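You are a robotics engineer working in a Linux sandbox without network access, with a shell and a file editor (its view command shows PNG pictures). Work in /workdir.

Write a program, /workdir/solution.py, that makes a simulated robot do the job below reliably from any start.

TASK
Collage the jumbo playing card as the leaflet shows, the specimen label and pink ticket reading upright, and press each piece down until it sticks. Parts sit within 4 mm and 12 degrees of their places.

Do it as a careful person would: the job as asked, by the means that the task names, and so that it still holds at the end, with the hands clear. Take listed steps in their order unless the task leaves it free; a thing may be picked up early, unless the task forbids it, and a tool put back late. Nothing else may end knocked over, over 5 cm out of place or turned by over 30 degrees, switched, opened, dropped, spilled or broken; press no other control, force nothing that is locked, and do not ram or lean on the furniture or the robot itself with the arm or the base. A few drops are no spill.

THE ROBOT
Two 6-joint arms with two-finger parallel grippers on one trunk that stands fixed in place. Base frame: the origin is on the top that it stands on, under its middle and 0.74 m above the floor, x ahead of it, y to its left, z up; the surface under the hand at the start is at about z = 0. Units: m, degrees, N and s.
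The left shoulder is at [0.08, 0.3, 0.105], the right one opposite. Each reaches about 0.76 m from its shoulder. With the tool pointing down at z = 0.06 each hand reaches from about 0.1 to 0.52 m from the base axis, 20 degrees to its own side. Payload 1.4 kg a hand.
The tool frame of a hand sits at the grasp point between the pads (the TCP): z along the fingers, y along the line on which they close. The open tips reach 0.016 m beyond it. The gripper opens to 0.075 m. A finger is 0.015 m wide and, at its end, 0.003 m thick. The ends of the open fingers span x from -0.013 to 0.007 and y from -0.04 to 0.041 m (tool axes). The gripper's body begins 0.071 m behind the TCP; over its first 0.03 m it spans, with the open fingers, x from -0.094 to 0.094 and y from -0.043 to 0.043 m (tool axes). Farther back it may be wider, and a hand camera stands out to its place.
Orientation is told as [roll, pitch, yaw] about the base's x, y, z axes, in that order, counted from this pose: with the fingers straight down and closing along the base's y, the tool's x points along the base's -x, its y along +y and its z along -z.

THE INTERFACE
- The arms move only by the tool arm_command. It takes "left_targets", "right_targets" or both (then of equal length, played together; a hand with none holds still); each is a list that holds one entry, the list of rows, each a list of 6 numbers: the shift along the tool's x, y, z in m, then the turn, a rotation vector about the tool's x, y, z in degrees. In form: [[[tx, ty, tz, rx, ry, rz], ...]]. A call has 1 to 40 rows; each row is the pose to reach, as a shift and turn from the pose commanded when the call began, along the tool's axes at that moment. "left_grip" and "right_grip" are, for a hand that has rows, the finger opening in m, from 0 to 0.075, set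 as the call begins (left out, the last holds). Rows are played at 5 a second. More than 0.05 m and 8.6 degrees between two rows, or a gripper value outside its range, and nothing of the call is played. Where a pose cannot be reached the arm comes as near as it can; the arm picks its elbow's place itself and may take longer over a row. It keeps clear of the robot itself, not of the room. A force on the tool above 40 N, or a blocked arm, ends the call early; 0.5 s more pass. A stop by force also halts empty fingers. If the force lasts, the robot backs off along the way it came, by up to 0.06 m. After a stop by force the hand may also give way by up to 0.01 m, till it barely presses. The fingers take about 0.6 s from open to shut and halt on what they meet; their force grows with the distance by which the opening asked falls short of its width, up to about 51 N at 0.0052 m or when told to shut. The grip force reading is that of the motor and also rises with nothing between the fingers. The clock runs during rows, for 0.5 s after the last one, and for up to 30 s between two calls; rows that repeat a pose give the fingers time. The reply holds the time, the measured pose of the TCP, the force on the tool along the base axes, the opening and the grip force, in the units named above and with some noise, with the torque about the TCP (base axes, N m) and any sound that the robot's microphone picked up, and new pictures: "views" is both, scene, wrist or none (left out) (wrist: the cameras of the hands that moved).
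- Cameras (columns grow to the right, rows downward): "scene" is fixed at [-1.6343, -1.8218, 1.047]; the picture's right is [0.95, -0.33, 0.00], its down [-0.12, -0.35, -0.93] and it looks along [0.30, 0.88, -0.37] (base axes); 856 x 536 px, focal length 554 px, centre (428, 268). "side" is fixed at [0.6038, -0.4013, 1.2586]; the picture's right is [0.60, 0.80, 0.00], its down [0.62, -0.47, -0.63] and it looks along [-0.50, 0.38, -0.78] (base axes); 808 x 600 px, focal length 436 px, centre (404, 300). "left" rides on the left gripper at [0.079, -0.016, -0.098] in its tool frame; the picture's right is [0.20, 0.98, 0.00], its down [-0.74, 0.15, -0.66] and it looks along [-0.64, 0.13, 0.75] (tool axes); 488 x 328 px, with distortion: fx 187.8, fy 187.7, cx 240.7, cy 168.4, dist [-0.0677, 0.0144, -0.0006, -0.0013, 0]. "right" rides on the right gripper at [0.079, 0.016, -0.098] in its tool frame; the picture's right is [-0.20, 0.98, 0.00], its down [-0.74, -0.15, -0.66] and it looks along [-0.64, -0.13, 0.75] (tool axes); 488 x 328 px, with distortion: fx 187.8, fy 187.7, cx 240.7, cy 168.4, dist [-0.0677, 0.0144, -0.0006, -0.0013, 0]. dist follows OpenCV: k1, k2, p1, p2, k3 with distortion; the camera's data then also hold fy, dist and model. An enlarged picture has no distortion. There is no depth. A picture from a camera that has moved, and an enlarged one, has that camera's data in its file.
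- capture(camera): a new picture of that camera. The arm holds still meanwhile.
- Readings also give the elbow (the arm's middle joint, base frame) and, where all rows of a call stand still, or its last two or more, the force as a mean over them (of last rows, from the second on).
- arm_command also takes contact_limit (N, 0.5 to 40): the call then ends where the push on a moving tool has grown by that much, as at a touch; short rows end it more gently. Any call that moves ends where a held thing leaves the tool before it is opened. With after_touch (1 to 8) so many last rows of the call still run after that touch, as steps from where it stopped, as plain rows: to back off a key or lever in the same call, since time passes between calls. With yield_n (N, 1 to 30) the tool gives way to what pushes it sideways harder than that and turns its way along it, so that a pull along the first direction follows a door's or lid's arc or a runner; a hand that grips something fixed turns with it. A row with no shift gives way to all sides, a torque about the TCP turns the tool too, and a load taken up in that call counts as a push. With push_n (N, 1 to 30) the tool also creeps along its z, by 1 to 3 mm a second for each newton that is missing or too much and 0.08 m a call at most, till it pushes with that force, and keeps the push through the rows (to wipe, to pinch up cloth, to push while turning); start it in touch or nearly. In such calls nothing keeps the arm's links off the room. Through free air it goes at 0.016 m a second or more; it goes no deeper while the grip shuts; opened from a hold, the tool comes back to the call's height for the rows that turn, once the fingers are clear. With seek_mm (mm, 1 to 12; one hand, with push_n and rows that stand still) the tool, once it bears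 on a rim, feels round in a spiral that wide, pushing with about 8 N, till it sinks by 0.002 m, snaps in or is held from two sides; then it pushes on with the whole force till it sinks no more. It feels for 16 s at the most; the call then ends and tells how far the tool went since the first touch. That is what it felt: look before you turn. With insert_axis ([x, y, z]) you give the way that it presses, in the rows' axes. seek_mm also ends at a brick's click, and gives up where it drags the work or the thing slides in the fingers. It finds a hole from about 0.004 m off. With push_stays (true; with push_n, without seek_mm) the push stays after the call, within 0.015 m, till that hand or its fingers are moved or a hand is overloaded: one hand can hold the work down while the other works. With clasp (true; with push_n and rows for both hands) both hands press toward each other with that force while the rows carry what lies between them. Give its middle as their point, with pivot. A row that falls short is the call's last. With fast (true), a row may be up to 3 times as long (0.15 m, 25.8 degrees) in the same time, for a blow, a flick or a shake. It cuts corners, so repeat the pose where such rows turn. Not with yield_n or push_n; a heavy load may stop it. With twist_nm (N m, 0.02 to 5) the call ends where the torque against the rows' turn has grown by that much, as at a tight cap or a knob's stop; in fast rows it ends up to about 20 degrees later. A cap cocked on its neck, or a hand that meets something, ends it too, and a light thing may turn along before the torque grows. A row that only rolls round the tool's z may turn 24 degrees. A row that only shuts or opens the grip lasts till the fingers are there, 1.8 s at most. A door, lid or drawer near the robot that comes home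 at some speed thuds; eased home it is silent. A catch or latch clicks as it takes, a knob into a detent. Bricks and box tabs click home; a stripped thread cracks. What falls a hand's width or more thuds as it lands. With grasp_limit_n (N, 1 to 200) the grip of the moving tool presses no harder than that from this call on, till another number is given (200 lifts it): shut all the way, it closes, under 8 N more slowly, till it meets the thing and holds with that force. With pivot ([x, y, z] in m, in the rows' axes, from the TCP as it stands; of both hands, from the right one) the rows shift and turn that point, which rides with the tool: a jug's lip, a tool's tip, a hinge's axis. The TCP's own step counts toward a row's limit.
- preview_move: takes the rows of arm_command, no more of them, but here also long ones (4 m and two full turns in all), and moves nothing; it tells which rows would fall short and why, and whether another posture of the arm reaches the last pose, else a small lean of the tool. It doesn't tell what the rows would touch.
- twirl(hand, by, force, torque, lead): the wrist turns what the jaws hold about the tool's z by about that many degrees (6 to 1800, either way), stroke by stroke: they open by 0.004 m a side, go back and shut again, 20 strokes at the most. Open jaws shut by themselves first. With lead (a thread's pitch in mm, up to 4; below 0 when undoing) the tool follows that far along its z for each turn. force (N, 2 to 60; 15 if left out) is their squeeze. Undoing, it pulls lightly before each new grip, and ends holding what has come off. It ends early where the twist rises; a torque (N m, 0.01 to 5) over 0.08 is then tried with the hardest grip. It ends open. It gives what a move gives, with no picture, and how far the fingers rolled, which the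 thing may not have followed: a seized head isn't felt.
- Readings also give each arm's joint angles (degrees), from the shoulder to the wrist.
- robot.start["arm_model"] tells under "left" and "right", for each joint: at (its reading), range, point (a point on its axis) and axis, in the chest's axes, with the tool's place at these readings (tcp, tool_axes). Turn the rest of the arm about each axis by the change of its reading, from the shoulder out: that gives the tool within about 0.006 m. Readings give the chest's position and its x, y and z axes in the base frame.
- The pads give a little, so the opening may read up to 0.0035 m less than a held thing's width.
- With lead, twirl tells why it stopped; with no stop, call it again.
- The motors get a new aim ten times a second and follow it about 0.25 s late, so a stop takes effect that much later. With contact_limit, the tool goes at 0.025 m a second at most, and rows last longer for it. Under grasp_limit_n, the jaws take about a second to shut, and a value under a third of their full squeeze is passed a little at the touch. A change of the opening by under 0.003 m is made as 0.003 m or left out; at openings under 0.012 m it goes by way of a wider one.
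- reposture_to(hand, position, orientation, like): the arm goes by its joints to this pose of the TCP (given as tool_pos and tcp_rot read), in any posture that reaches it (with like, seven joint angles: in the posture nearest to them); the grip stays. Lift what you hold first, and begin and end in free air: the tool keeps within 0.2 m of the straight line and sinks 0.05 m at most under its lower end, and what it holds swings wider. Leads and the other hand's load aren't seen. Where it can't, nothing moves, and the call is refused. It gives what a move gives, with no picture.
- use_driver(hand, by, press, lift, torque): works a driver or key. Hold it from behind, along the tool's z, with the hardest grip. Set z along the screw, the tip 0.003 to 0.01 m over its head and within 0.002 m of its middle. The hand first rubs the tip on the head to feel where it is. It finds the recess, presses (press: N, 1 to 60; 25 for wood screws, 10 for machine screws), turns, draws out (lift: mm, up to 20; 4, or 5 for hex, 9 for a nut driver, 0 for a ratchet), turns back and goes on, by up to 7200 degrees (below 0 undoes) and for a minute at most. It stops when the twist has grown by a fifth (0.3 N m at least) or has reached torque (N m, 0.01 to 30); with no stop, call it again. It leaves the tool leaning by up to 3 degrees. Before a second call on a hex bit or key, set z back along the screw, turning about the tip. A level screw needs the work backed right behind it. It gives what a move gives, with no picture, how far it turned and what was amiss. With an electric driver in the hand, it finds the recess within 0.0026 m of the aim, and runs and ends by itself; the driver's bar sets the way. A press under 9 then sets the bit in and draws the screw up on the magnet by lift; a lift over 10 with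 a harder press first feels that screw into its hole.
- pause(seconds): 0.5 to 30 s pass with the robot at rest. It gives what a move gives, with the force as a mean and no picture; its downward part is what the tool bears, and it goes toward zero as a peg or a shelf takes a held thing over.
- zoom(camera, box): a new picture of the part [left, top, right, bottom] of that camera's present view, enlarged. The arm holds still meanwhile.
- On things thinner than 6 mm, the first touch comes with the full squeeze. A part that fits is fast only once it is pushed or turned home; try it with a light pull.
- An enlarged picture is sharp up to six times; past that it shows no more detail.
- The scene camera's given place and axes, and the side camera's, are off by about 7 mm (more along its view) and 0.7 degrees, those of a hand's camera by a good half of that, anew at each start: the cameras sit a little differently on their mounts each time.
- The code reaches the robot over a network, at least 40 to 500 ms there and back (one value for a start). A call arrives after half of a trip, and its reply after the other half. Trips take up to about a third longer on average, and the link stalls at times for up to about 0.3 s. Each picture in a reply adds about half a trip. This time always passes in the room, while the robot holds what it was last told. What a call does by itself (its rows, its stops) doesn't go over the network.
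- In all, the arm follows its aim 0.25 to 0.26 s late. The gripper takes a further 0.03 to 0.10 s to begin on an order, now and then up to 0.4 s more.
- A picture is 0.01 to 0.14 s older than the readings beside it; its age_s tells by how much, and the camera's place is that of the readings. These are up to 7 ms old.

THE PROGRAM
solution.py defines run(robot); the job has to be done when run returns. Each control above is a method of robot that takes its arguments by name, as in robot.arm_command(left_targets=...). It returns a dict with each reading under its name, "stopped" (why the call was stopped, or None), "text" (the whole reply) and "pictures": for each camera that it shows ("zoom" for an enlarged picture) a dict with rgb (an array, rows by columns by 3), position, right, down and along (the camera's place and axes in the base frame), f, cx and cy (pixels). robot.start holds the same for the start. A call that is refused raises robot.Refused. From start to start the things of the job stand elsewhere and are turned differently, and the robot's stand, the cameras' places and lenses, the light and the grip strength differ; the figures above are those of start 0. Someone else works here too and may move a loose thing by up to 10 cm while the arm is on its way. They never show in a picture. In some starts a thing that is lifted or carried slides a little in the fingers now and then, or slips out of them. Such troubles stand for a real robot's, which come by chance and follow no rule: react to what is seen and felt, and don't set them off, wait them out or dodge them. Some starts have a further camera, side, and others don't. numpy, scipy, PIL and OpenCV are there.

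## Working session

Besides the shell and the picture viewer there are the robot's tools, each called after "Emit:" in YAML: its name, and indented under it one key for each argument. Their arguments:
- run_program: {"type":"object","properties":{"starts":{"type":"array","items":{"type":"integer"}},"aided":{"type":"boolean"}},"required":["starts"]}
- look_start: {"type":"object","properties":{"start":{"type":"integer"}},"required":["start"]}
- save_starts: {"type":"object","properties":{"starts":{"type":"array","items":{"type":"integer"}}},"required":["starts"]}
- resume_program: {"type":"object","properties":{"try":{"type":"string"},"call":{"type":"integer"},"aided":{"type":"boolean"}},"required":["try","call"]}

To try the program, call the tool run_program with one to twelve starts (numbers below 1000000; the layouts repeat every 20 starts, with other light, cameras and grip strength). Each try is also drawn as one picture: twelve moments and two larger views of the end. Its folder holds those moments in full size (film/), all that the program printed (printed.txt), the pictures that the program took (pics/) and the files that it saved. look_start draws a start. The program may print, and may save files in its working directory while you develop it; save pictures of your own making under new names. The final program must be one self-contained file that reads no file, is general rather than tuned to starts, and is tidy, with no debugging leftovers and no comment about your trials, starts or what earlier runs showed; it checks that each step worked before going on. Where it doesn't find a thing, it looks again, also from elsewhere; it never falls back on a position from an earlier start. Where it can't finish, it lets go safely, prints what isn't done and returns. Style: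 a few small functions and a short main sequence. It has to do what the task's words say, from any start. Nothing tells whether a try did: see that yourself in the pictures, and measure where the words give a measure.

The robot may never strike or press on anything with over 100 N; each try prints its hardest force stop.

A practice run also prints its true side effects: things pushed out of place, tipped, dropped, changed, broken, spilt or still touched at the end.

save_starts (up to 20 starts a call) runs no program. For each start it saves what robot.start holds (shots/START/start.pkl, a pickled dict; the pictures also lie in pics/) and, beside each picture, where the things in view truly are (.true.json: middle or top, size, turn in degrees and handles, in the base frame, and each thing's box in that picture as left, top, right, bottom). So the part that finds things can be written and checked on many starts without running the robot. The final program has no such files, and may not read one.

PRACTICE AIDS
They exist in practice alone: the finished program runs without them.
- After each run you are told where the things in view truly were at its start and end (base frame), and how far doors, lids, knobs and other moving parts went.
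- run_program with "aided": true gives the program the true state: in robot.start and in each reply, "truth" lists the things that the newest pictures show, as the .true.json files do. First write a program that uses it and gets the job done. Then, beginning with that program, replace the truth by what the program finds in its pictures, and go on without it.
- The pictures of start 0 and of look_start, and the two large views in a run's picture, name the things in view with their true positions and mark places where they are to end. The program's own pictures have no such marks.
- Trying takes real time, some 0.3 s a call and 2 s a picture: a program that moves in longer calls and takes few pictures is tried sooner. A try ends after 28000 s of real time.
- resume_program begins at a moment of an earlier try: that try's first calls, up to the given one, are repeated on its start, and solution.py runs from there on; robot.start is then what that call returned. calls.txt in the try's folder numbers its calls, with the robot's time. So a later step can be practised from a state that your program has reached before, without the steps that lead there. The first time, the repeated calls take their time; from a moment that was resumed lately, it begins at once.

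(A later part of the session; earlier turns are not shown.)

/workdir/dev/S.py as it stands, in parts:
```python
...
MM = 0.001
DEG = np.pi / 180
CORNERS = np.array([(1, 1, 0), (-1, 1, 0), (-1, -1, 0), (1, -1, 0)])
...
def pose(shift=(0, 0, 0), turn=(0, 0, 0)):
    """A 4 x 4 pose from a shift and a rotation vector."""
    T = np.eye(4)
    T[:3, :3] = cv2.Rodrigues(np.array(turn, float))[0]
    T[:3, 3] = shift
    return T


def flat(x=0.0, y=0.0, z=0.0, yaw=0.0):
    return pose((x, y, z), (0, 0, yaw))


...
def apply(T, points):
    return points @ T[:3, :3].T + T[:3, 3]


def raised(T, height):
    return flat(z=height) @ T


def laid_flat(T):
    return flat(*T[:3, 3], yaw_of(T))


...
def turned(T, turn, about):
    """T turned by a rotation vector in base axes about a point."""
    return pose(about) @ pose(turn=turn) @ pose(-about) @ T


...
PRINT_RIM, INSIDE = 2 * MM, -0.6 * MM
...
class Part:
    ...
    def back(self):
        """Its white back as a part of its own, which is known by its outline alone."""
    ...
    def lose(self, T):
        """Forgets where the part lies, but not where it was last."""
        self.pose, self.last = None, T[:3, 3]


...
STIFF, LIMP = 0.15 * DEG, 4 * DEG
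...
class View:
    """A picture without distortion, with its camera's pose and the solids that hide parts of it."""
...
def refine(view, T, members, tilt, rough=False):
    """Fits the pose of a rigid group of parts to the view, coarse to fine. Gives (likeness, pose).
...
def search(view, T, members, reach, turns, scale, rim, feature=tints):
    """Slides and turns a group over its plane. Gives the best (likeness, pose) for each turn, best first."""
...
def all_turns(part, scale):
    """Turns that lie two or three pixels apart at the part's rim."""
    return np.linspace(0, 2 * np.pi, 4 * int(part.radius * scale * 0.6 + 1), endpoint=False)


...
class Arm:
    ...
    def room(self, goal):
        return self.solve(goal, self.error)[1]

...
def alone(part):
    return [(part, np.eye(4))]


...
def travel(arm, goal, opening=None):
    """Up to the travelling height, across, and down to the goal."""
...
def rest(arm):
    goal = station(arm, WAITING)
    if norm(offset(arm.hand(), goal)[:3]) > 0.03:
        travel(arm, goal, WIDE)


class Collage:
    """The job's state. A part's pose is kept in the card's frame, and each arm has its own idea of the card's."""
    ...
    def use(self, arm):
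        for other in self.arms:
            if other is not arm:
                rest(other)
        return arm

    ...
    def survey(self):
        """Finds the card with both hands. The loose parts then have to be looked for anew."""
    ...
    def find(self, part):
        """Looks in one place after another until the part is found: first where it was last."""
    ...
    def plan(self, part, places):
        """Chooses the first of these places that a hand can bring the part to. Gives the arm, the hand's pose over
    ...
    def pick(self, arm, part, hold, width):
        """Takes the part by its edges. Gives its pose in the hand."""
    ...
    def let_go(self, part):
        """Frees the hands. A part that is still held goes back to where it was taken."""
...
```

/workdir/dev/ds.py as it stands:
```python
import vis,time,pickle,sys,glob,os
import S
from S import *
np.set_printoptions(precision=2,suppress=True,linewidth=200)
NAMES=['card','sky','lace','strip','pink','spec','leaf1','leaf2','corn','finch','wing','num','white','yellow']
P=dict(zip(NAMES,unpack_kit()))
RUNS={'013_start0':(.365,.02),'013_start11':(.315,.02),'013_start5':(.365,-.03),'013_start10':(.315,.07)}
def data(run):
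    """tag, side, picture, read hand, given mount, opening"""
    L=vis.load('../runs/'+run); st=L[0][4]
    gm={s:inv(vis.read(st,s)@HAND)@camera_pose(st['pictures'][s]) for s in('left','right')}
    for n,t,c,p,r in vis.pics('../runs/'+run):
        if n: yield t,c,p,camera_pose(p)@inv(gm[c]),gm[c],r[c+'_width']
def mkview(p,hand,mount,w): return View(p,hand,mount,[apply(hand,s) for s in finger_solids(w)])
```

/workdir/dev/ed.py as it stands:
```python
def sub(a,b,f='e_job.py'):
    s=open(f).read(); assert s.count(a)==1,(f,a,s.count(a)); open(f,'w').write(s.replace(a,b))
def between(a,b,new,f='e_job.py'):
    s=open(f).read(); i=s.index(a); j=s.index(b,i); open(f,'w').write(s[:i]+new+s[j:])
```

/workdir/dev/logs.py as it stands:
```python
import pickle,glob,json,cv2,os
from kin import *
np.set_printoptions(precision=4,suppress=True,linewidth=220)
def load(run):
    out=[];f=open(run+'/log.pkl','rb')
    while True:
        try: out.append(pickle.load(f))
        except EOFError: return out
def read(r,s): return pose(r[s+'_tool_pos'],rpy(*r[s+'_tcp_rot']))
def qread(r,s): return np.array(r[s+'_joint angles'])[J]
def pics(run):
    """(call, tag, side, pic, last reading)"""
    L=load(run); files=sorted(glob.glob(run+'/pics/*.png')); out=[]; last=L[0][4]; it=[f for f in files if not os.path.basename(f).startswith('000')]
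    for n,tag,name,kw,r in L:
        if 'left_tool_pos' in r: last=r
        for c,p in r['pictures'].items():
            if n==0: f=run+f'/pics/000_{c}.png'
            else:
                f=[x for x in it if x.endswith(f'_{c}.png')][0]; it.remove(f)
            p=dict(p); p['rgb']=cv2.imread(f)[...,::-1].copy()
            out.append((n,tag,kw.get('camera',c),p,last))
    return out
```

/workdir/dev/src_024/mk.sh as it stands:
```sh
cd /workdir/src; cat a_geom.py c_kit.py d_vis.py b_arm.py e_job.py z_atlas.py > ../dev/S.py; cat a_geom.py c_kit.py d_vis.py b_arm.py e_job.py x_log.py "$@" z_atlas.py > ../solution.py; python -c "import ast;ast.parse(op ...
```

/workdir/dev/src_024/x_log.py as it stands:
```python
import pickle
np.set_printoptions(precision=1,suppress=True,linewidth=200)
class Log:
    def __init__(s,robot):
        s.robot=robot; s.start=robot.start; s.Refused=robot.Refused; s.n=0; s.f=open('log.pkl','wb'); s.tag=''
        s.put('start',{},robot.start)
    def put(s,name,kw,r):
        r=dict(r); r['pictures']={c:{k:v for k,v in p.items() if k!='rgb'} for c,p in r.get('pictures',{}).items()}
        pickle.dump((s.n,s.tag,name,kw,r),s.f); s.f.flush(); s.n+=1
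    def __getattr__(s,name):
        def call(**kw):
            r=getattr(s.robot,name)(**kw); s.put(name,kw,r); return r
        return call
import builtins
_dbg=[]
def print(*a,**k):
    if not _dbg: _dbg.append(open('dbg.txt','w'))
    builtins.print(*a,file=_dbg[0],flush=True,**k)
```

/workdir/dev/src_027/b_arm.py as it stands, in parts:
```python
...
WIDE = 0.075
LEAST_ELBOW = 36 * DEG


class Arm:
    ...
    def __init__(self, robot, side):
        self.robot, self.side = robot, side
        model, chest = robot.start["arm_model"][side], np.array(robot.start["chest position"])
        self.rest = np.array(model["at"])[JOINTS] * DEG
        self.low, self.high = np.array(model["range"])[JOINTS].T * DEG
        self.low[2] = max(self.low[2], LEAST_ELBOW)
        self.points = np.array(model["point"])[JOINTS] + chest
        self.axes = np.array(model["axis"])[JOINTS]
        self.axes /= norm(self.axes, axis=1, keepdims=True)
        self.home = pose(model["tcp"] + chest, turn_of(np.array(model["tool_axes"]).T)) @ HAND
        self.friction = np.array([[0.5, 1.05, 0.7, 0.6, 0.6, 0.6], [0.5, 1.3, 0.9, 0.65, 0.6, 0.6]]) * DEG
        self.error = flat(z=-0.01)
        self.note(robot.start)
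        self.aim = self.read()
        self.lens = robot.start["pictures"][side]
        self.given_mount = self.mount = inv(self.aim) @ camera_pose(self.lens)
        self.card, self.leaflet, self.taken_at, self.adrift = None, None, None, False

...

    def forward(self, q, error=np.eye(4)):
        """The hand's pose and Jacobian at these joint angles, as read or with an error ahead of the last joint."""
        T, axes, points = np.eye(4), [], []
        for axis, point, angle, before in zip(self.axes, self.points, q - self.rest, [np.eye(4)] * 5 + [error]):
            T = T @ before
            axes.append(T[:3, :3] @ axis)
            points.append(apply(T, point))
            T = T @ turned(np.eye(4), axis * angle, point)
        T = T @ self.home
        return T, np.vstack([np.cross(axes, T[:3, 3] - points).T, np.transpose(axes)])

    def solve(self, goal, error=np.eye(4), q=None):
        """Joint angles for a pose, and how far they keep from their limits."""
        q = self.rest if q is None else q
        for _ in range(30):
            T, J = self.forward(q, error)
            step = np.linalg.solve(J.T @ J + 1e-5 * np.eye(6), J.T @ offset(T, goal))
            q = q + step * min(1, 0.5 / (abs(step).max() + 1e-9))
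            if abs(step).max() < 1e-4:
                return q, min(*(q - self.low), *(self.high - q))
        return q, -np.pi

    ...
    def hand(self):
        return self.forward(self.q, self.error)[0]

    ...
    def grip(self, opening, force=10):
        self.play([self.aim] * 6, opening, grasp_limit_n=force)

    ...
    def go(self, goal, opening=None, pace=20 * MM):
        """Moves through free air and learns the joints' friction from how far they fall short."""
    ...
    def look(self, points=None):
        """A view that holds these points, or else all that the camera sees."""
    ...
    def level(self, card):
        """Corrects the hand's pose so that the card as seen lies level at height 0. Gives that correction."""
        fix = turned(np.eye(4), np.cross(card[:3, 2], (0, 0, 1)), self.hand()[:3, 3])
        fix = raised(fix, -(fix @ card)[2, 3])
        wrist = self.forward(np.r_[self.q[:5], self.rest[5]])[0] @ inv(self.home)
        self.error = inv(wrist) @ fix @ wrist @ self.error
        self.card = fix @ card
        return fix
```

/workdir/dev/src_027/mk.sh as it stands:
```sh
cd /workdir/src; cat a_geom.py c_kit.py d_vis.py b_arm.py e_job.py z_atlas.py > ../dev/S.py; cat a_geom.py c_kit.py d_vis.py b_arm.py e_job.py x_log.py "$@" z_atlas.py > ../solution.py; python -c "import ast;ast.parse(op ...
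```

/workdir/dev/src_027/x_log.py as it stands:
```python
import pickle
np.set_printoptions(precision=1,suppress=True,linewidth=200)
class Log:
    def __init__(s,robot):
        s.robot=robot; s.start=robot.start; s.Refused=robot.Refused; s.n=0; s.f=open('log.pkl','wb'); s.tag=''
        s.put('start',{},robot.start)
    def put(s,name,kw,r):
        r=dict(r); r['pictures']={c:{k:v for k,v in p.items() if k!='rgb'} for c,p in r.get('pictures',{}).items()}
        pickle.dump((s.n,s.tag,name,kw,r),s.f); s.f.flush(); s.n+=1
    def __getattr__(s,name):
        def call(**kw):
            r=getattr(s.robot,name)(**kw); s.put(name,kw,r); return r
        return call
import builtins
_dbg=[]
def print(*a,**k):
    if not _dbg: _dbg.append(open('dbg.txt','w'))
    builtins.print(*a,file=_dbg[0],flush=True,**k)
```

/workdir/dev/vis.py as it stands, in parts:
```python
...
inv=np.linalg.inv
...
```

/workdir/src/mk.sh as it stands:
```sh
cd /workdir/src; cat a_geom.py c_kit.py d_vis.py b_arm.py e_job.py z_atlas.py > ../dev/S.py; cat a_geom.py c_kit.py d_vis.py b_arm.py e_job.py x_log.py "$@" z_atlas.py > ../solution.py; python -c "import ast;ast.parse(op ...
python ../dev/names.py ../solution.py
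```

View /tmp/a.png

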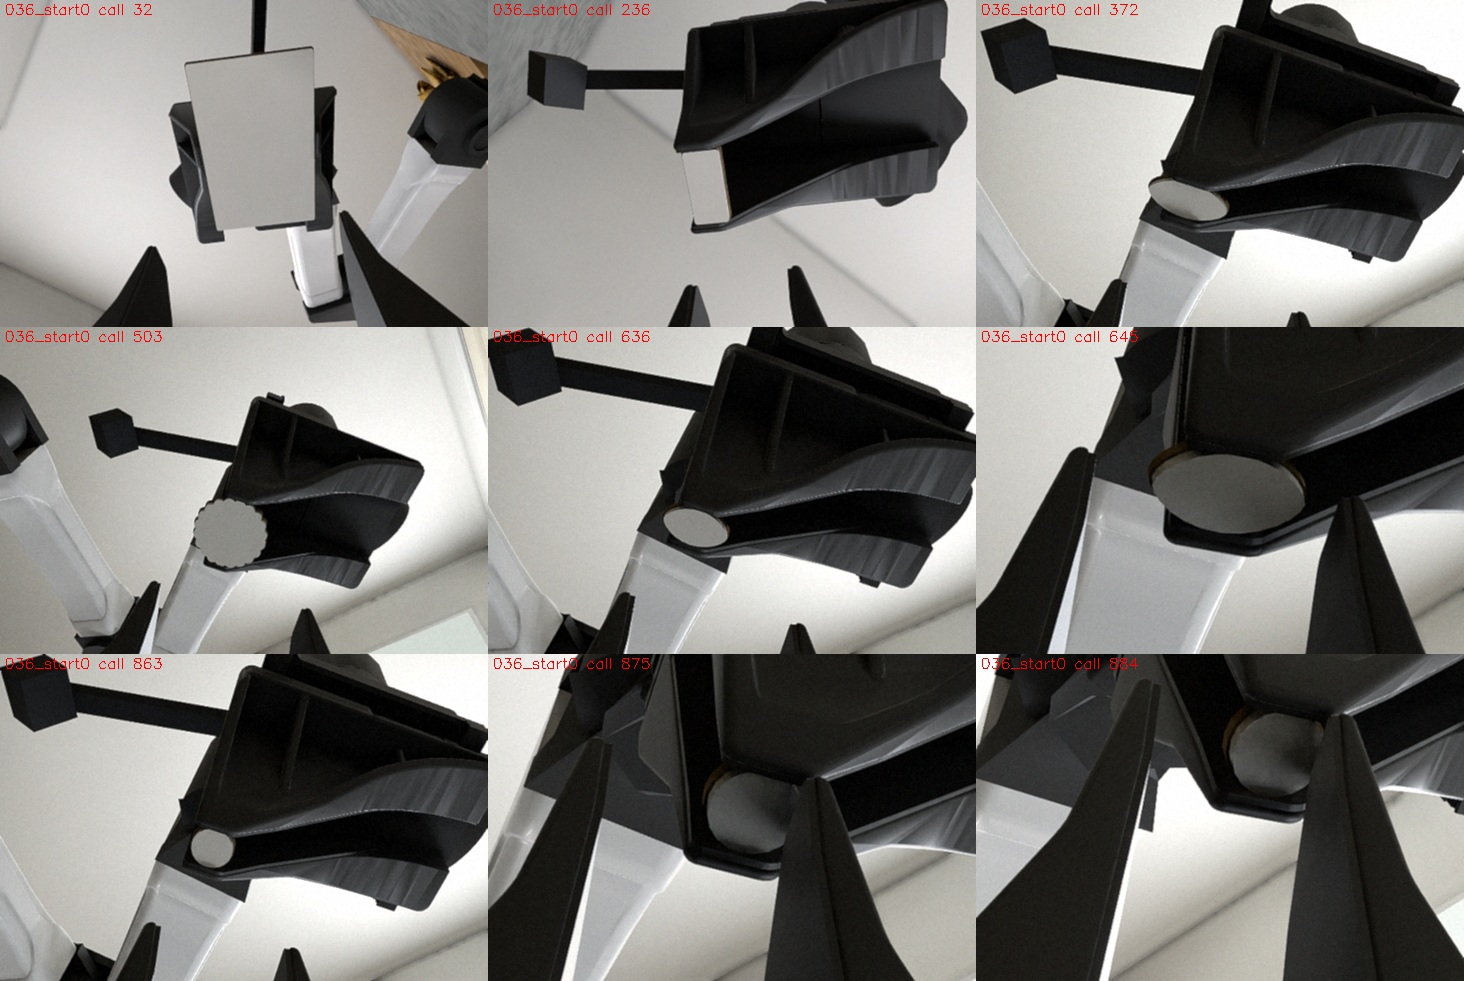

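```bash
cd /workdir/src; PYTHONPATH=../dev python - <<'E'
from ed import *
f='b_arm.py'
sub('LEAST_ELBOW = 36 * DEG\n','LEAST_ELBOW = 36 * DEG\nCARD_HEIGHT = 12 * MM\n',f)
sub('self.error = flat(z=-0.01)','self.error = np.eye(4)',f)
between('    def forward(','    def solve(','''    def forward(self, q, error=None):
        """The hand's pose and Jacobian at these joint angles: as read, or with an error ahead of the last joint."""
        T, error = (np.eye(4), np.eye(4)) if error is None else (flat(z=-CARD_HEIGHT), error)
        axes, points = [], []
        for axis, point, angle, before in zip(self.axes, self.points, q - self.rest, [np.eye(4)] * 5 + [error]):
            T = T @ before
            axes.append(T[:3, :3] @ axis)
            points.append(apply(T, point))
            T = T @ turned(np.eye(4), axis * angle, point)
        T = T @ self.home
        return T, np.vstack([np.cross(axes, T[:3, 3] - points).T, np.transpose(axes)])

''',f)
sub('def solve(self, goal, error=np.eye(4), q=None)','def solve(self, goal, error=None, q=None)',f)
sub('wrist = self.forward(np.r_[self.q[:5], self.rest[5]])[0] @ inv(self.home)','wrist = self.forward(np.r_[self.q[:5], self.rest[5]], np.eye(4))[0] @ inv(self.home)',f)
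E
cat > x_t10.py <<'E'
def tip_out(c,part,spot):
    c.find(part); g,hold,width,_=c.plan(part,[part.pose]); w=1 if g.side=='left' else -1
    travel(c.use(g),raised(g.card@laid_flat(part.pose)@hold,22*MM),WIDE); c.pick(g,part,hold,width)
    g.go(raised(g.hand(),40*MM),pace=8*MM)
    p=apply(g.card,np.array([*spot,0.15])); G=pose(p,(-w*112*DEG,0,0))@flat(yaw=-w*90*DEG)
    G=max((turned(G,(0,0,w*a*DEG),p) for a in (0,15,30,45)),key=g.room)
    g.go(G); g.taken_at=None; g.grip(WIDE); part.lose(flat(*spot)); part.tried=[]
    g.go(raised(g.hand(),30*MM)); print('HOOK dropped',part.name,spot,'call',g.robot.n)
def hook(c):
    old=c.add; layer1=c.arms[0].robot.start['pictures'].get('side') is None or True
    def add(part):
        i=c.parts.index(part)
        if i<KEEP: return old(part)
        if c.arms[-1].card is None: c.survey()
        for p in c.parts[i:]: c.find(p)
        for p,spot in zip(c.parts[i:],SPOTS):
            try: tip_out(c,p,spot)
            except Trouble as e: print('HOOK TROUBLE',e); c.let_go(p)
        for arm in c.arms:
            c.use(arm)
            for pt in LOOKS:
                plane=flat(*apply(arm.card,np.array([*pt,0]))[:2],6*MM)
                travel(arm,flat(0.03,0,0.04)@plane,WIDE); arm.robot.tag='look'
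                v=arm.look(apply(plane,CORNERS*0.08)); v.rgb=v.rgb.astype(np.uint8)
                VIEWS.append((arm.robot.n,arm.side,v.__dict__,plane,arm.card,[at for _,at in c.stuck]))
        pickle.dump(VIEWS,open('views.pkl','wb'))
        return False
    c.add=add
VIEWS=[]
KEEP=5; SPOTS=[(0,0.03),(0.02,-0.02),(0.04,-0.1),(-0.02,0),(0.01,0.04),(-0.05,-0.1),(0,-0.04),(0,-0.1)]
LOOKS=[(0,0),(0.06,-0.08),(-0.06,-0.08),(0,0.05)]
E
sh mk.sh x_t10.py
```

```text
(no output)
```

Emit:
run_program:
  starts: [9]

```text
start 9: the program ran to its end; ended at 766 s after 395 calls; force stops 0; side effects: none; picture: runs/037_start9/film.png
truly, at the start (base frame, m): sky panel middle [0.435, 0.16, 0.02], turned -90.0 degrees; blue script strip middle [0.435, 0.25, 0.02], turned -90.0 degrees; lace border middle [0.265, 0.185, 0.02], turned -90.0 degrees; specimen label middle [0.33, 0.16, 0.02], turned -90.0 degrees; pink ticket middle [0.33, 0.24, 0.02], turned -90.0 degrees; finch cutout middle [0.45, -0.104, 0.02], turned -90.0 degrees; large cornflower middle [0.45, -0.185, 0.02], turned -90.0 degrees; bird number label middle [0.29, 0.3, 0.02], turned 0.0 degrees; wing cutout middle [0.36, -0.105, 0.02], turned -70.0 degrees; small white flower middle [0.36, -0.175, 0.02], turned -90.0 degrees; yellow flower center middle [0.36, -0.24, 0.02], turned -90.0 degrees; king of clubs card middle [0.365, 0.02, 0.011], turned -90.0 degrees; collage project board middle [0.365, 0.02, 0.009], turned -90.0 degrees; collage leaflet middle [0.635, 0.02, 0.133], turned -90.0 degrees
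truly, at the end (base frame, m): sky panel middle [0.378, 0.012, 0.014], turned -90.0 degrees; blue script strip middle [0.37, 0.052, 0.014], turned -90.0 degrees; lace border middle [0.31, 0.021, 0.014], turned -90.0 degrees; specimen label middle [0.326, 0.041, 0.014], turned -90.0 degrees; pink ticket middle [0.325, 0.006, 0.014], turned -90.0 degrees; finch cutout middle [0.449, -0.104, 0.02], turned -90.0 degrees; large cornflower middle [0.45, -0.185, 0.02], turned -90.0 degrees; bird number label middle [0.29, 0.3, 0.02], turned 0.0 degrees; small white flower middle [0.36, -0.175, 0.02], turned -90.0 degrees; yellow flower center middle [0.36, -0.24, 0.02], turned -90.0 degrees; king of clubs card middle [0.365, 0.02, 0.011], turned -90.0 degrees; collage project board middle [0.365, 0.02, 0.009], turned -90.0 degrees
```

```bash
cd /workdir; grep -E "HOOK|TROUBLE|CUT" runs/037_start9/dbg.txt | cut -c1-130; grep -E "^card|CHECK" runs/037_start9/dbg.txt | head -8 | cut -c1-130
```

```text
HOOK TROUBLE out of reach
HOOK TROUBLE out of reach
HOOK TROUBLE out of reach
HOOK TROUBLE out of reach
HOOK TROUBLE out of reach
HOOK TROUBLE out of reach
HOOK TROUBLE out of reach
HOOK TROUBLE out of reach
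card left [366.3  22.1   0. ] -89.1178423143841 error [ 1.3 -0.  -0. ]
card right [367.6  15.9   0. ] -89.77912638059517 error [-0.4 -0.9  0. ]
   CHECK sky panel [ 0.3  0.3 -0.2] [-0.  -0.1 -0. ]
   CHECK sky panel [ 0.3  0.3 -0.2] [-0.1 -0.2 -0. ]
   CHECK lace border [-0.3 -0.5 -0.2] [-0.1 -0.2  0.1]
   CHECK lace border [-0.4 -0.5 -0.1] [-0.1 -0.1  0.1]
   CHECK script strip [-0.2 -0.5 -0.3] [ 0.1 -0.1  0.2]
   CHECK script strip [-0.2 -0.5 -0.3] [-0.   0.   0.2]
```

```bash
cd /workdir/dev; cat > mt.py <<'E'
from ds import *
L=vis.load('../runs/022_start23')
class F: start=L[0][4]
c=Collage(F); g=c.arms[0]; w=1
for xy in ((.365,.02),(.265,.0),(.4,0.0)):
 for z,tilt in itertools.product((.15,.18,.21),(100,112)):
  p=np.array([*xy,z]); G=pose(p,(-w*tilt*DEG,0,0))@flat(yaw=-w*90*DEG)
  r=[g.solve(turned(G,(0,0,w*a*DEG),p),g.error) for a in (-15,0,15,30,45)]
  b=max(r,key=lambda x:x[1]); print(xy,z,tilt,[int(x[1]/DEG) for x in r],(b[0]/DEG).round())
E
python mt.py
```

```text
(0.365, 0.02) 0.15 100 [-62, -15, 0, 5, 8] [ 41.  -1. 161. -80.  86.   1.]
(0.365, 0.02) 0.15 112 [-70, -48, -34, -28, -26] [  41.   20.  162. -114.   86.    2.]
(0.365, 0.02) 0.18 100 [-57, -7, 9, 17, 16] [ 29.  -6. 155. -71.  60.   6.]
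(0.365, 0.02) 0.18 112 [-65, -42, -25, -17, -13] [  41.    8.  162. -102.   86.    2.]
(0.365, 0.02) 0.21 100 [-52, 0, 19, 23, 21] [ 29. -12. 151. -61.  60.   6.]
(0.365, 0.02) 0.21 112 [-60, -35, -16, -5, -1] [ 41.  -2. 159. -89.  86.   2.]
(0.265, 0.0) 0.15 100 [-35, -6, 5, 3, 4] [ 37.  -8. 168. -83.  53.   8.]
(0.265, 0.0) 0.15 112 [-66, -48, -38, -35, -35] [  51.   17.  174. -123.   82.    3.]
(0.265, 0.0) 0.18 100 [-26, 4, 10, 7, 8] [ 37. -18. 164. -68.  53.   8.]
(0.265, 0.0) 0.18 112 [-59, -37, -23, -15, -17] [  51.   -1.  173. -104.   82.    3.]
(0.265, 0.0) 0.21 100 [-17, 15, 15, 13, 13] [ 29. -12. 154. -72.  30.  17.]
(0.265, 0.0) 0.21 112 [-52, -26, -7, 1, -1] [ 51. -15. 170. -86.  82.   3.]
(0.4, 0.0) 0.15 100 [-50, -8, 3, 7, 8] [ 39.   7. 152. -79.  84.   1.]
(0.4, 0.0) 0.15 112 [-60, -40, -27, -22, -20] [  39.   24.  153. -109.   84.    2.]
(0.4, 0.0) 0.18 100 [-45, -1, 11, 16, 18] [ 39.  -1. 150. -69.  84.   1.]
(0.4, 0.0) 0.18 112 [-56, -34, -20, -13, -11] [ 39.  15. 152. -99.  84.   2.]
(0.4, 0.0) 0.21 100 [-40, 5, 19, 25, 28] [ 39.  -7. 146. -60.  84.   1.]
(0.4, 0.0) 0.21 112 [-51, -28, -12, -4, -1] [ 39.   6. 151. -89.  84.   2.]
```

```bash
cd /workdir/src; PYTHONPATH=../dev python - <<'E'
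from ed import *
f='x_t10.py'
sub("    travel(c.use(g),","""    for lean in (16,10,5):
        h=laid_flat(hold)@pose(turn=(0,lean*DEG,0))
        if g.room(g.card@laid_flat(part.pose)@h)>5*DEG: hold=h; break
    travel(c.use(g),""",f)
sub("np.array([*spot,0.15])); G=pose(p,(-w*112*DEG,0,0))","np.array([*spot,0.16])); G=pose(p,(-w*100*DEG,0,0))",f)
E
sh mk.sh x_t10.py
```

```text
(no output)
```

Emit:
run_program:
  starts: [9]

```text
start 9: the program ran to its end; ended at 874 s after 412 calls; force stops 1, the hardest at 42 N; side effects: none; picture: runs/038_start9/film.png
truly, at the start (base frame, m): sky panel middle [0.435, 0.16, 0.02], turned -90.0 degrees; blue script strip middle [0.435, 0.25, 0.02], turned -90.0 degrees; lace border middle [0.265, 0.185, 0.02], turned -90.0 degrees; specimen label middle [0.33, 0.16, 0.02], turned -90.0 degrees; pink ticket middle [0.33, 0.24, 0.02], turned -90.0 degrees; finch cutout middle [0.45, -0.104, 0.02], turned -90.0 degrees; large cornflower middle [0.45, -0.185, 0.02], turned -90.0 degrees; bird number label middle [0.29, 0.3, 0.02], turned 0.0 degrees; wing cutout middle [0.36, -0.105, 0.02], turned -70.0 degrees; small white flower middle [0.36, -0.175, 0.02], turned -90.0 degrees; yellow flower center middle [0.36, -0.24, 0.02], turned -90.0 degrees; king of clubs card middle [0.365, 0.02, 0.011], turned -90.0 degrees; collage project board middle [0.365, 0.02, 0.009], turned -90.0 degrees; collage leaflet middle [0.635, 0.02, 0.133], turned -90.0 degrees
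truly, at the end (base frame, m): sky panel middle [0.38, 0.01, 0.014], turned -90.0 degrees; blue script strip middle [0.373, 0.048, 0.014], turned -90.0 degrees; lace border middle [0.312, 0.017, 0.014], turned -90.0 degrees; specimen label middle [0.329, 0.038, 0.014], turned -90.0 degrees; pink ticket middle [0.328, 0.004, 0.014], turned -90.0 degrees; finch cutout middle [0.362, 0.032, 0.028], turned -45.0 degrees; leaf cutout middle [0.382, 0.002, 0.018], turned 48.0 degrees; bird number label middle [0.286, 0.299, 0.02], turned 0.0 degrees; small white flower middle [0.3, -0.001, 0.016], turned -37.0 degrees; king of clubs card middle [0.367, 0.017, 0.011], turned -90.0 degrees; collage project board middle [0.367, 0.017, 0.009], turned -90.0 degrees
```

```bash
cd /workdir; grep -E "HOOK|TROUBLE|CUT" runs/038_start9/dbg.txt | cut -c1-130; cd dev; python - <<'E'
import pickle,cv2,numpy as np
V=pickle.load(open('../runs/038_start9/views.pkl','rb'))
print([(v[0],v[1]) for v in V])
ims=[cv2.resize(v[2]['rgb'][...,::-1],(732,492)) for v in (V[0],V[1],V[4],V[6])]
cv2.imwrite('/tmp/a.png',np.vstack([np.hstack(ims[:2]),np.hstack(ims[2:])]))
E
```

```text
HOOK dropped leaf (0, 0.03) call 245
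HOOK dropped leaf (0.02, -0.02) call 264
HOOK dropped cornflower (0.04, -0.1) call 275
HOOK dropped finch (-0.02, 0) call 291
HOOK TROUBLE the grip missed
CUT stopped in row 17 (left hand): the force on the tool passed its limit at 42 N (the readings are from after the stop); the comm
HOOK TROUBLE stopped in row 17 (left hand): the force on the tool passed its limit at 42 N (the readings are from after the stop);
HOOK dropped white flower (0, -0.04) call 379
HOOK dropped yellow centre (0, -0.1) call 394
[(397, 'left'), (399, 'left'), (401, 'left'), (403, 'left'), (406, 'right'), (408, 'right'), (410, 'right'), (412, 'right')]
```

View /tmp/a.png

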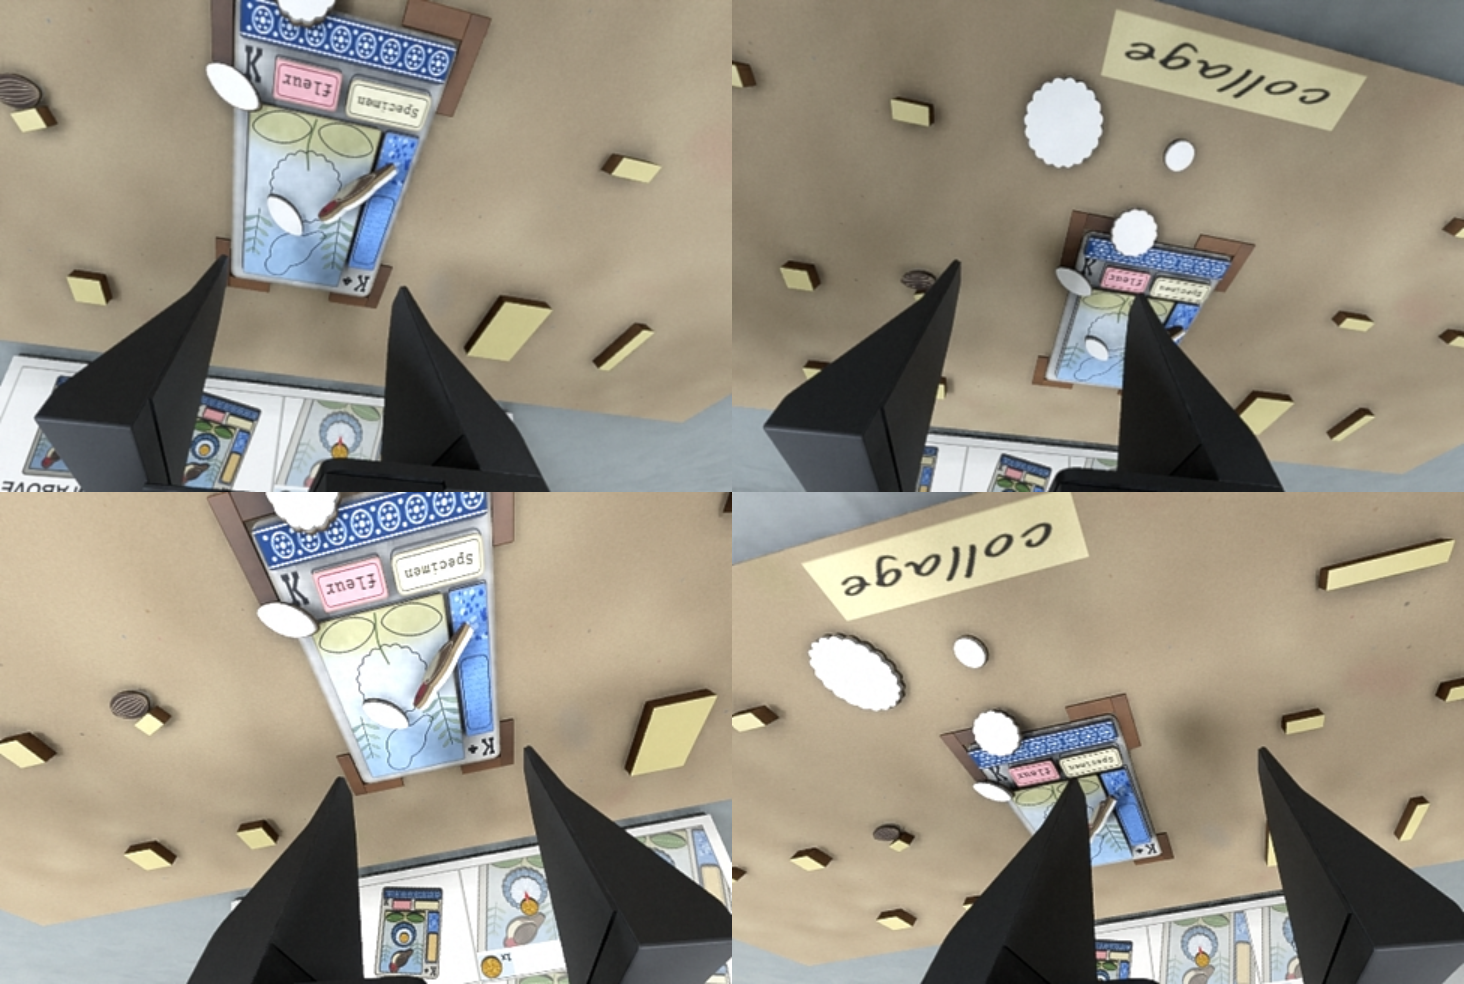

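```bash
cd /workdir; grep -B22 -A6 "HOOK TROUBLE the grip" runs/038_start9/dbg.txt | cut -c1-130 | tail -24; cd dev;  python - <<'E'
from logs import *
L=load('../runs/038_start9')
for n,t,nm,k,r in L[291:380]:
    if nm!='zoom' and (r['stopped'] or np.abs(r['left_wrist_force']).max()>12): print(n,np.round(r['left_tool_pos'],3),r['left_tcp_rot'],r['left_wrist_force'],r['left_joint angles'],(r['stopped'] or '')[:40])
E
```

```text
   like 0.98   loose [ 451.3 -105.8   10. ] -89.7 tilt 0.1 moved [ 1.4 -0.2  1.3]
   like 0.98   loose [ 451.6 -105.6    9.9] -89.7 tilt 0.1 moved [ 0.2  0.2 -0.1]
   pick gap [ 0.9  0.1 -5.7]
   like 0.98   loose [ 451.5 -105.4    9.9] -89.7 tilt 0.1 moved [-0.1  0.2 -0.1]
   pick gap [-0.5 -0.6 -0.9]
   grip 38.0 39.36133798430477 13.8
HOOK dropped finch (-0.02, 0) call 291
   like 0.98   loose [ 349.7 -111.7    1.8] -78.2 tilt 0.0 moved [-9.7 -4.1 -8.1]
   like 0.97   loose [ 349.5 -111.1    1.3] -78.1 tilt 0.0 moved [-0.2  0.6 -0.4]
   pick gap [ 2.5  1.3 -6.8]
   like 0.97   loose [ 349.3 -110.8    0.8] -77.8 tilt 0.0 moved [-0.2  0.3 -0.6]
   pick gap [ 1.3  0.8 -6.4]
   like 0.97   loose [ 349.3 -110.8    0.9] -77.8 tilt 0.0 moved [-0.  -0.   0.1]
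   pick gap [ 1.3  0.9 -6.4]
   like 0.97   loose [ 349.4 -110.7    0.9] -77.5 tilt 0.0 moved [ 0.1  0.1 -0. ]
   pick gap [ 1.3  0.9 -6.4]
   grip 0.0 12.0 0.0
HOOK TROUBLE the grip missed
   like 0.97   loose [288.6 299.4   8.4] 0.5 tilt 0.0 moved [ 0.3 -0.2 -0.5]
   like 0.95   loose [288.7 299.    8.2] 0.5 tilt 0.0 moved [ 0.1 -0.3 -0.2]
   pick gap [ 0.6  0.2 -8.6]
   like 0.94   loose [288.7 298.6   8.4] 0.3 tilt 0.0 moved [ 0.  -0.4  0.2]
   pick gap [-0.9  0.1  0.1]
   grip 12.0 12.0 17.8
345 [0.384 0.2   0.039] [-25.1, -34.3, 0.6] [0.9, -2.7, -1.7] [6.1, -1.9, 0.0, 134.4, 10.9, 68.8, 5.9] stopped in row 17 (left hand): the force
```

```bash
cd /workdir/dev; cat > bk.py <<'E'
from ds import *
V=pickle.load(open('../runs/038_start9/views.pkl','rb'))
def mk(d):
    v=View.__new__(View); v.__dict__.update(d); v.rgb=v.rgb.astype(np.float32); return v
for k in (0,1,4,6):
    n,side,d,plane,card,ats=V[k]; print('view',k)
    for name in NAMES[1:7]+NAMES[8:]:
        v=mk(d); b=P[name].back(); scale=min(1.8/MM,24/b.radius); out=''
        for t in range(2):
            s,T=search(v,plane,alone(b),0.06,all_turns(b,scale),scale,PRINT_RIM)[0]
            l,R=refine(v,T,alone(b),STIFF); X=inv(card)@T
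            out+='  %.2f/%.2f (%4.0f %4.0f) dz%3.0f'%(s,l,X[0,3]*1e3,X[1,3]*1e3,(R[2,3]-T[2,3])*1e3); v.hiders=v.hiders+[apply(T,b.solid*.7)]
        print('  %-7s'%name,out)
E
python bk.py
```

```text
view 0
  sky       0.34/0.39 (  17   19) dz  3  0.18/0.43 (   3   34) dz -4
  lace      0.52/0.30 (   3  -52) dz  0  0.44/0.50 (  37   20) dz  2
  strip     0.37/0.54 (  36   25) dz  7  0.36/0.47 ( -28    8) dz  7
  pink      0.70/0.51 ( -27   28) dz -0  0.53/0.19 ( -29    3) dz  1
  spec      0.68/0.56 ( -27   24) dz -0  0.50/0.35 ( -20  -51) dz  3
  leaf1     0.55/0.93 (  45  -30) dz-14  0.53/0.59 ( -27   30) dz -1
  corn      0.46/0.29 (  22   43) dz  1  0.37/0.27 (  -3   45) dz  1
  finch     0.43/0.23 (  26   47) dz  2  0.45/0.10 (  -0   46) dz  1
  wing      0.57/0.88 (  45  -30) dz  1  0.54/0.47 ( -27   32) dz -0
  num       0.65/0.66 ( -27   21) dz  1  0.45/0.34 (  18   50) dz -0
  white     0.41/0.44 (  27   48) dz  1  0.40/0.30 (   6   48) dz  1
  yellow    0.52/0.49 ( -27   34) dz -1  0.49/0.55 ( -28  -21) dz  0
view 1
  sky       0.27/0.20 (  79  -82) dz 16  0.24/0.27 (  79  -82) dz 17
  lace      0.61/0.52 (   3  -54) dz  2  0.36/0.37 (  39  -22) dz  4
  strip     0.37/0.21 (   0  -54) dz  1  0.29/0.11 (  22  -71) dz  2
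  pink      0.58/0.39 (  -0  -54) dz -0  0.49/0.37 (  18  -70) dz  2
  spec      0.52/0.51 (  -0  -53) dz -1  0.43/0.17 (  68  -98) dz  2
  leaf1     0.60/0.90 (  43  -31) dz  2  0.55/0.64 (  73 -112) dz  2
  corn      0.89/0.94 (  65 -106) dz -7  0.38/0.94 (  65 -106) dz -7
  finch     0.57/0.46 (  69 -108) dz  3  0.56/0.54 (  61 -102) dz -2
  wing      0.63/0.53 (  12 -104) dz  1  0.54/0.16 (  34  -53) dz  0
  num       0.47/0.51 (  -0  -53) dz -1  0.37/0.22 (  75 -105) dz  3
  white     0.54/0.85 (  20  -68) dz  3  0.42/0.49 (  70 -108) dz  6
  yellow    0.84/0.97 (  13 -104) dz-13  0.52/0.26 (  35  -54) dz -0
view 4
  sky       0.35/0.46 (  15   19) dz  3  0.21/0.52 (   2   34) dz -5
  lace      0.46/0.53 (  35   20) dz  1  0.45/0.53 (   2   52) dz  1
  strip     0.41/0.64 (  34   23) dz  7  0.38/0.50 ( -29    9) dz  6
  pink      0.72/0.50 ( -28   28) dz -0  0.56/0.25 ( -28    3) dz  2
  spec      0.69/0.51 ( -28   24) dz -1  0.46/0.62 (  36   42) dz  3
  leaf1     0.58/0.78 (  44  -30) dz -5  0.54/0.59 ( -28   30) dz -2
  corn      0.44/0.38 (  26   43) dz  2  0.48/0.29 (  -2   43) dz  2
  finch     0.46/0.35 (  26   47) dz  2  0.47/0.19 (   0   47) dz  1
  wing      0.61/0.86 (  44  -30) dz  1  0.55/0.40 ( -28   32) dz -1
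  num       0.62/0.67 ( -27   22) dz  0  0.45/0.40 (  -2    0) dz  2
  white     0.44/0.48 (  31   48) dz  2  0.40/0.33 (  -1   -4) dz  0
  yellow    0.54/0.50 ( -28   34) dz -1  0.50/0.63 (  47  -31) dz -1
view 6
  sky       0.31/0.25 (-121  -67) dz 11  0.30/0.36 ( -92  -67) dz 10
  lace      0.62/0.54 (   1  -52) dz -3  0.26/0.30 ( -31  -19) dz  4
  strip     0.39/0.25 (  -4  -52) dz -1  0.34/0.45 ( -57  -54) dz  6
  pink      0.65/0.68 ( -25  -52) dz -1  0.66/0.66 (  -2  -52) dz -3
  spec      0.65/0.67 ( -21  -51) dz -0  0.36/0.62 ( -55  -53) dz  3
  leaf1     0.56/0.67 ( -27  -52) dz  1  0.52/0.61 (  -7  -52) dz  0
  corn      0.26/0.26 ( -25  -46) dz  1  0.23/0.30 ( -63  -54) dz  4
  finch     0.39/0.10 ( -20  -53) dz  1  0.31/0.17 ( -28  -50) dz  1
  wing      0.54/0.68 ( -30  -51) dz  0  0.53/0.50 ( -14  -52) dz  1
  num       0.61/0.68 ( -18  -51) dz -2  0.39/0.82 ( -21  -35) dz  0
  white     0.35/0.26 ( -29  -50) dz  2  0.32/0.24 (  -9  -51) dz  1
  yellow    0.57/0.61 ( -32  -52) dz  1  0.50/0.59 ( -29  -20) dz  1
```

```bash
cd /workdir/dev; cat > bk.py <<'E'
from ds import *
V=pickle.load(open('../runs/038_start9/views.pkl','rb'))
def mk(d):
    v=View.__new__(View); v.__dict__.update(d); v.rgb=v.rgb.astype(np.float32); return v
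TRUE={'leaf1':[(44,-30),(15,15)],'corn':[(65,-106)],'yellow':[(13,-104)],'white':[(18,-67)]}
def pale(image,mask):
    w=np.log(image.min(axis=2,keepdims=True)+10).repeat(3,2)
    return (w-np.median(w[mask>0]))*mask[...,None]
def sq(image,mask):
    w=(image.min(axis=2,keepdims=True)/np.percentile(image.min(axis=2)[mask>0],99.5)).clip(0,1).repeat(3,2)**4
    return ((w-np.median(w[mask>0]))*mask[...,None]).astype(np.float32)
def back(name,col):
    p=copy.copy(P[name]); p.art=p.art.copy(); p.art[0,0]=col; return p.back()
for label,feat,col,rim in (('pale1',pale,(150,150,150),1*MM),('pat',pattern,(150,150,150),1.5*MM),('sq',sq,(150,150,150),1.5*MM),('sq1',sq,(200,200,200),1*MM)):
  print(label)
  for k in (0,1,3,4,5):
    n,side,d,plane,card,ats=V[k]; out=''; worst=(0,)
    for name in NAMES[2:7]+NAMES[8:]:
        v=mk(d); b=back(name,col); b.rim=1.5*MM; scale=min(1.8/MM,24/b.radius)
        for t in range(3 if name in TRUE else 1):
            s,T=search(v,plane,alone(b),0.06,all_turns(b,scale),scale,rim,feat)[0]
            l,R=refine(v,T,alone(b),STIFF); X=(inv(card)@T)[:2,3]*1e3
            hit=[i for i,x in enumerate(TRUE.get('leaf1' if name=='wing' else name,[])) if norm(X-x)<9]
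            if hit and name!='wing': out+=' %s%d#%d %.2f/%.2f'%(name[:4],hit[0],t,s,l)
            elif not hit: worst=max(worst,(round(float(l),2),round(s,2),name))
            v.hiders=v.hiders+[apply(T,b.solid*.7)]
    print('  v%d'%k,out,'| false',worst)
E
python bk.py
```

```text
pale1
  v0  leaf1#0 0.82/0.89 leaf0#1 0.63/0.97 | false (0.82, 0.77, 'spec')
  v1  leaf0#0 0.75/0.93 corn0#0 0.69/0.91 corn0#1 0.38/0.92 corn0#2 0.38/0.92 whit0#0 0.70/0.84 yell0#0 0.73/0.97 | false (0.92, 0.7, 'pink')
  v3  leaf1#0 0.76/0.89 | false (0.64, 0.43, 'white')
  v4  leaf1#0 0.76/0.79 leaf0#1 0.66/0.84 | false (0.68, 0.75, 'spec')
  v5  leaf0#0 0.75/0.94 leaf0#1 0.71/0.00 leaf0#2 0.71/0.00 corn0#0 0.75/0.90 corn0#1 0.40/0.88 corn0#2 0.40/0.88 whit0#0 0.72/0.87 yell0#0 0.73/0.98 yell0#1 0.53/0.00 yell0#2 0.54/0.00 | false (0.91, 0.63, 'pink')
pat
  v0  leaf1#0 0.72/0.89 leaf1#1 0.61/0.00 leaf1#2 0.61/0.00 | false (0.82, 0.71, 'spec')
  v1  leaf0#0 0.63/0.93 corn0#0 0.81/0.92 corn0#1 0.76/0.92 corn0#2 0.76/0.92 whit0#0 0.63/0.84 whit0#1 0.50/0.00 whit0#2 0.44/0.00 yell0#0 0.72/0.98 yell0#1 0.57/0.00 yell0#2 0.50/0.00 | false (0.92, 0.64, 'pink')
  v3  leaf1#0 0.63/0.89 leaf1#1 0.57/0.00 leaf1#2 0.59/0.00 | false (0.64, 0.55, 'pink')
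  v4  leaf1#0 0.65/0.79 leaf0#1 0.59/0.89 | false (0.69, 0.59, 'leaf1')
  v5  leaf0#0 0.64/0.94 corn0#0 0.78/0.90 corn0#1 0.75/0.90 corn0#2 0.75/0.90 whit0#0 0.73/0.87 whit0#1 0.59/0.00 whit0#2 0.56/0.00 yell0#0 0.66/0.98 yell0#1 0.48/0.00 | false (0.91, 0.55, 'pink')
sq
  v0  leaf1#0 0.91/0.89 leaf0#1 0.83/0.97 | false (0.82, 0.65, 'spec')
  v1  corn0#0 0.87/0.92 corn0#2 0.32/0.92 whit0#0 0.89/0.84 yell0#0 0.87/0.98 | false (0.75, 0.67, 'leaf1')
  v3  leaf1#0 0.91/0.90 | false (0.59, 0.39, 'yellow')
  v4  leaf1#0 0.88/0.79 leaf0#1 0.83/0.83 | false (0.68, 0.72, 'spec')
  v5  leaf0#0 0.64/0.94 corn0#0 0.84/0.89 corn0#2 0.33/0.90 whit0#0 0.92/0.87 yell0#0 0.84/0.98 | false (0.67, 0.69, 'leaf1')
sq1
  v0  leaf1#0 0.85/0.89 leaf0#1 0.67/0.97 | false (0.82, 0.71, 'spec')
  v1  corn0#0 0.80/0.92 corn0#2 0.28/0.93 whit0#0 0.78/0.84 yell0#0 0.74/0.98 | false (0.92, 0.54, 'pink')
  v3  leaf1#0 0.80/0.90 | false (0.63, 0.49, 'yellow')
  v4  leaf1#0 0.87/0.79 leaf0#1 0.69/0.85 | false (0.69, 0.63, 'pink')
  v5  leaf0#0 0.81/0.94 corn0#0 0.70/0.90 corn0#2 0.28/0.90 whit0#0 0.82/0.87 yell0#0 0.70/0.98 | false (0.91, 0.59, 'pink')
```

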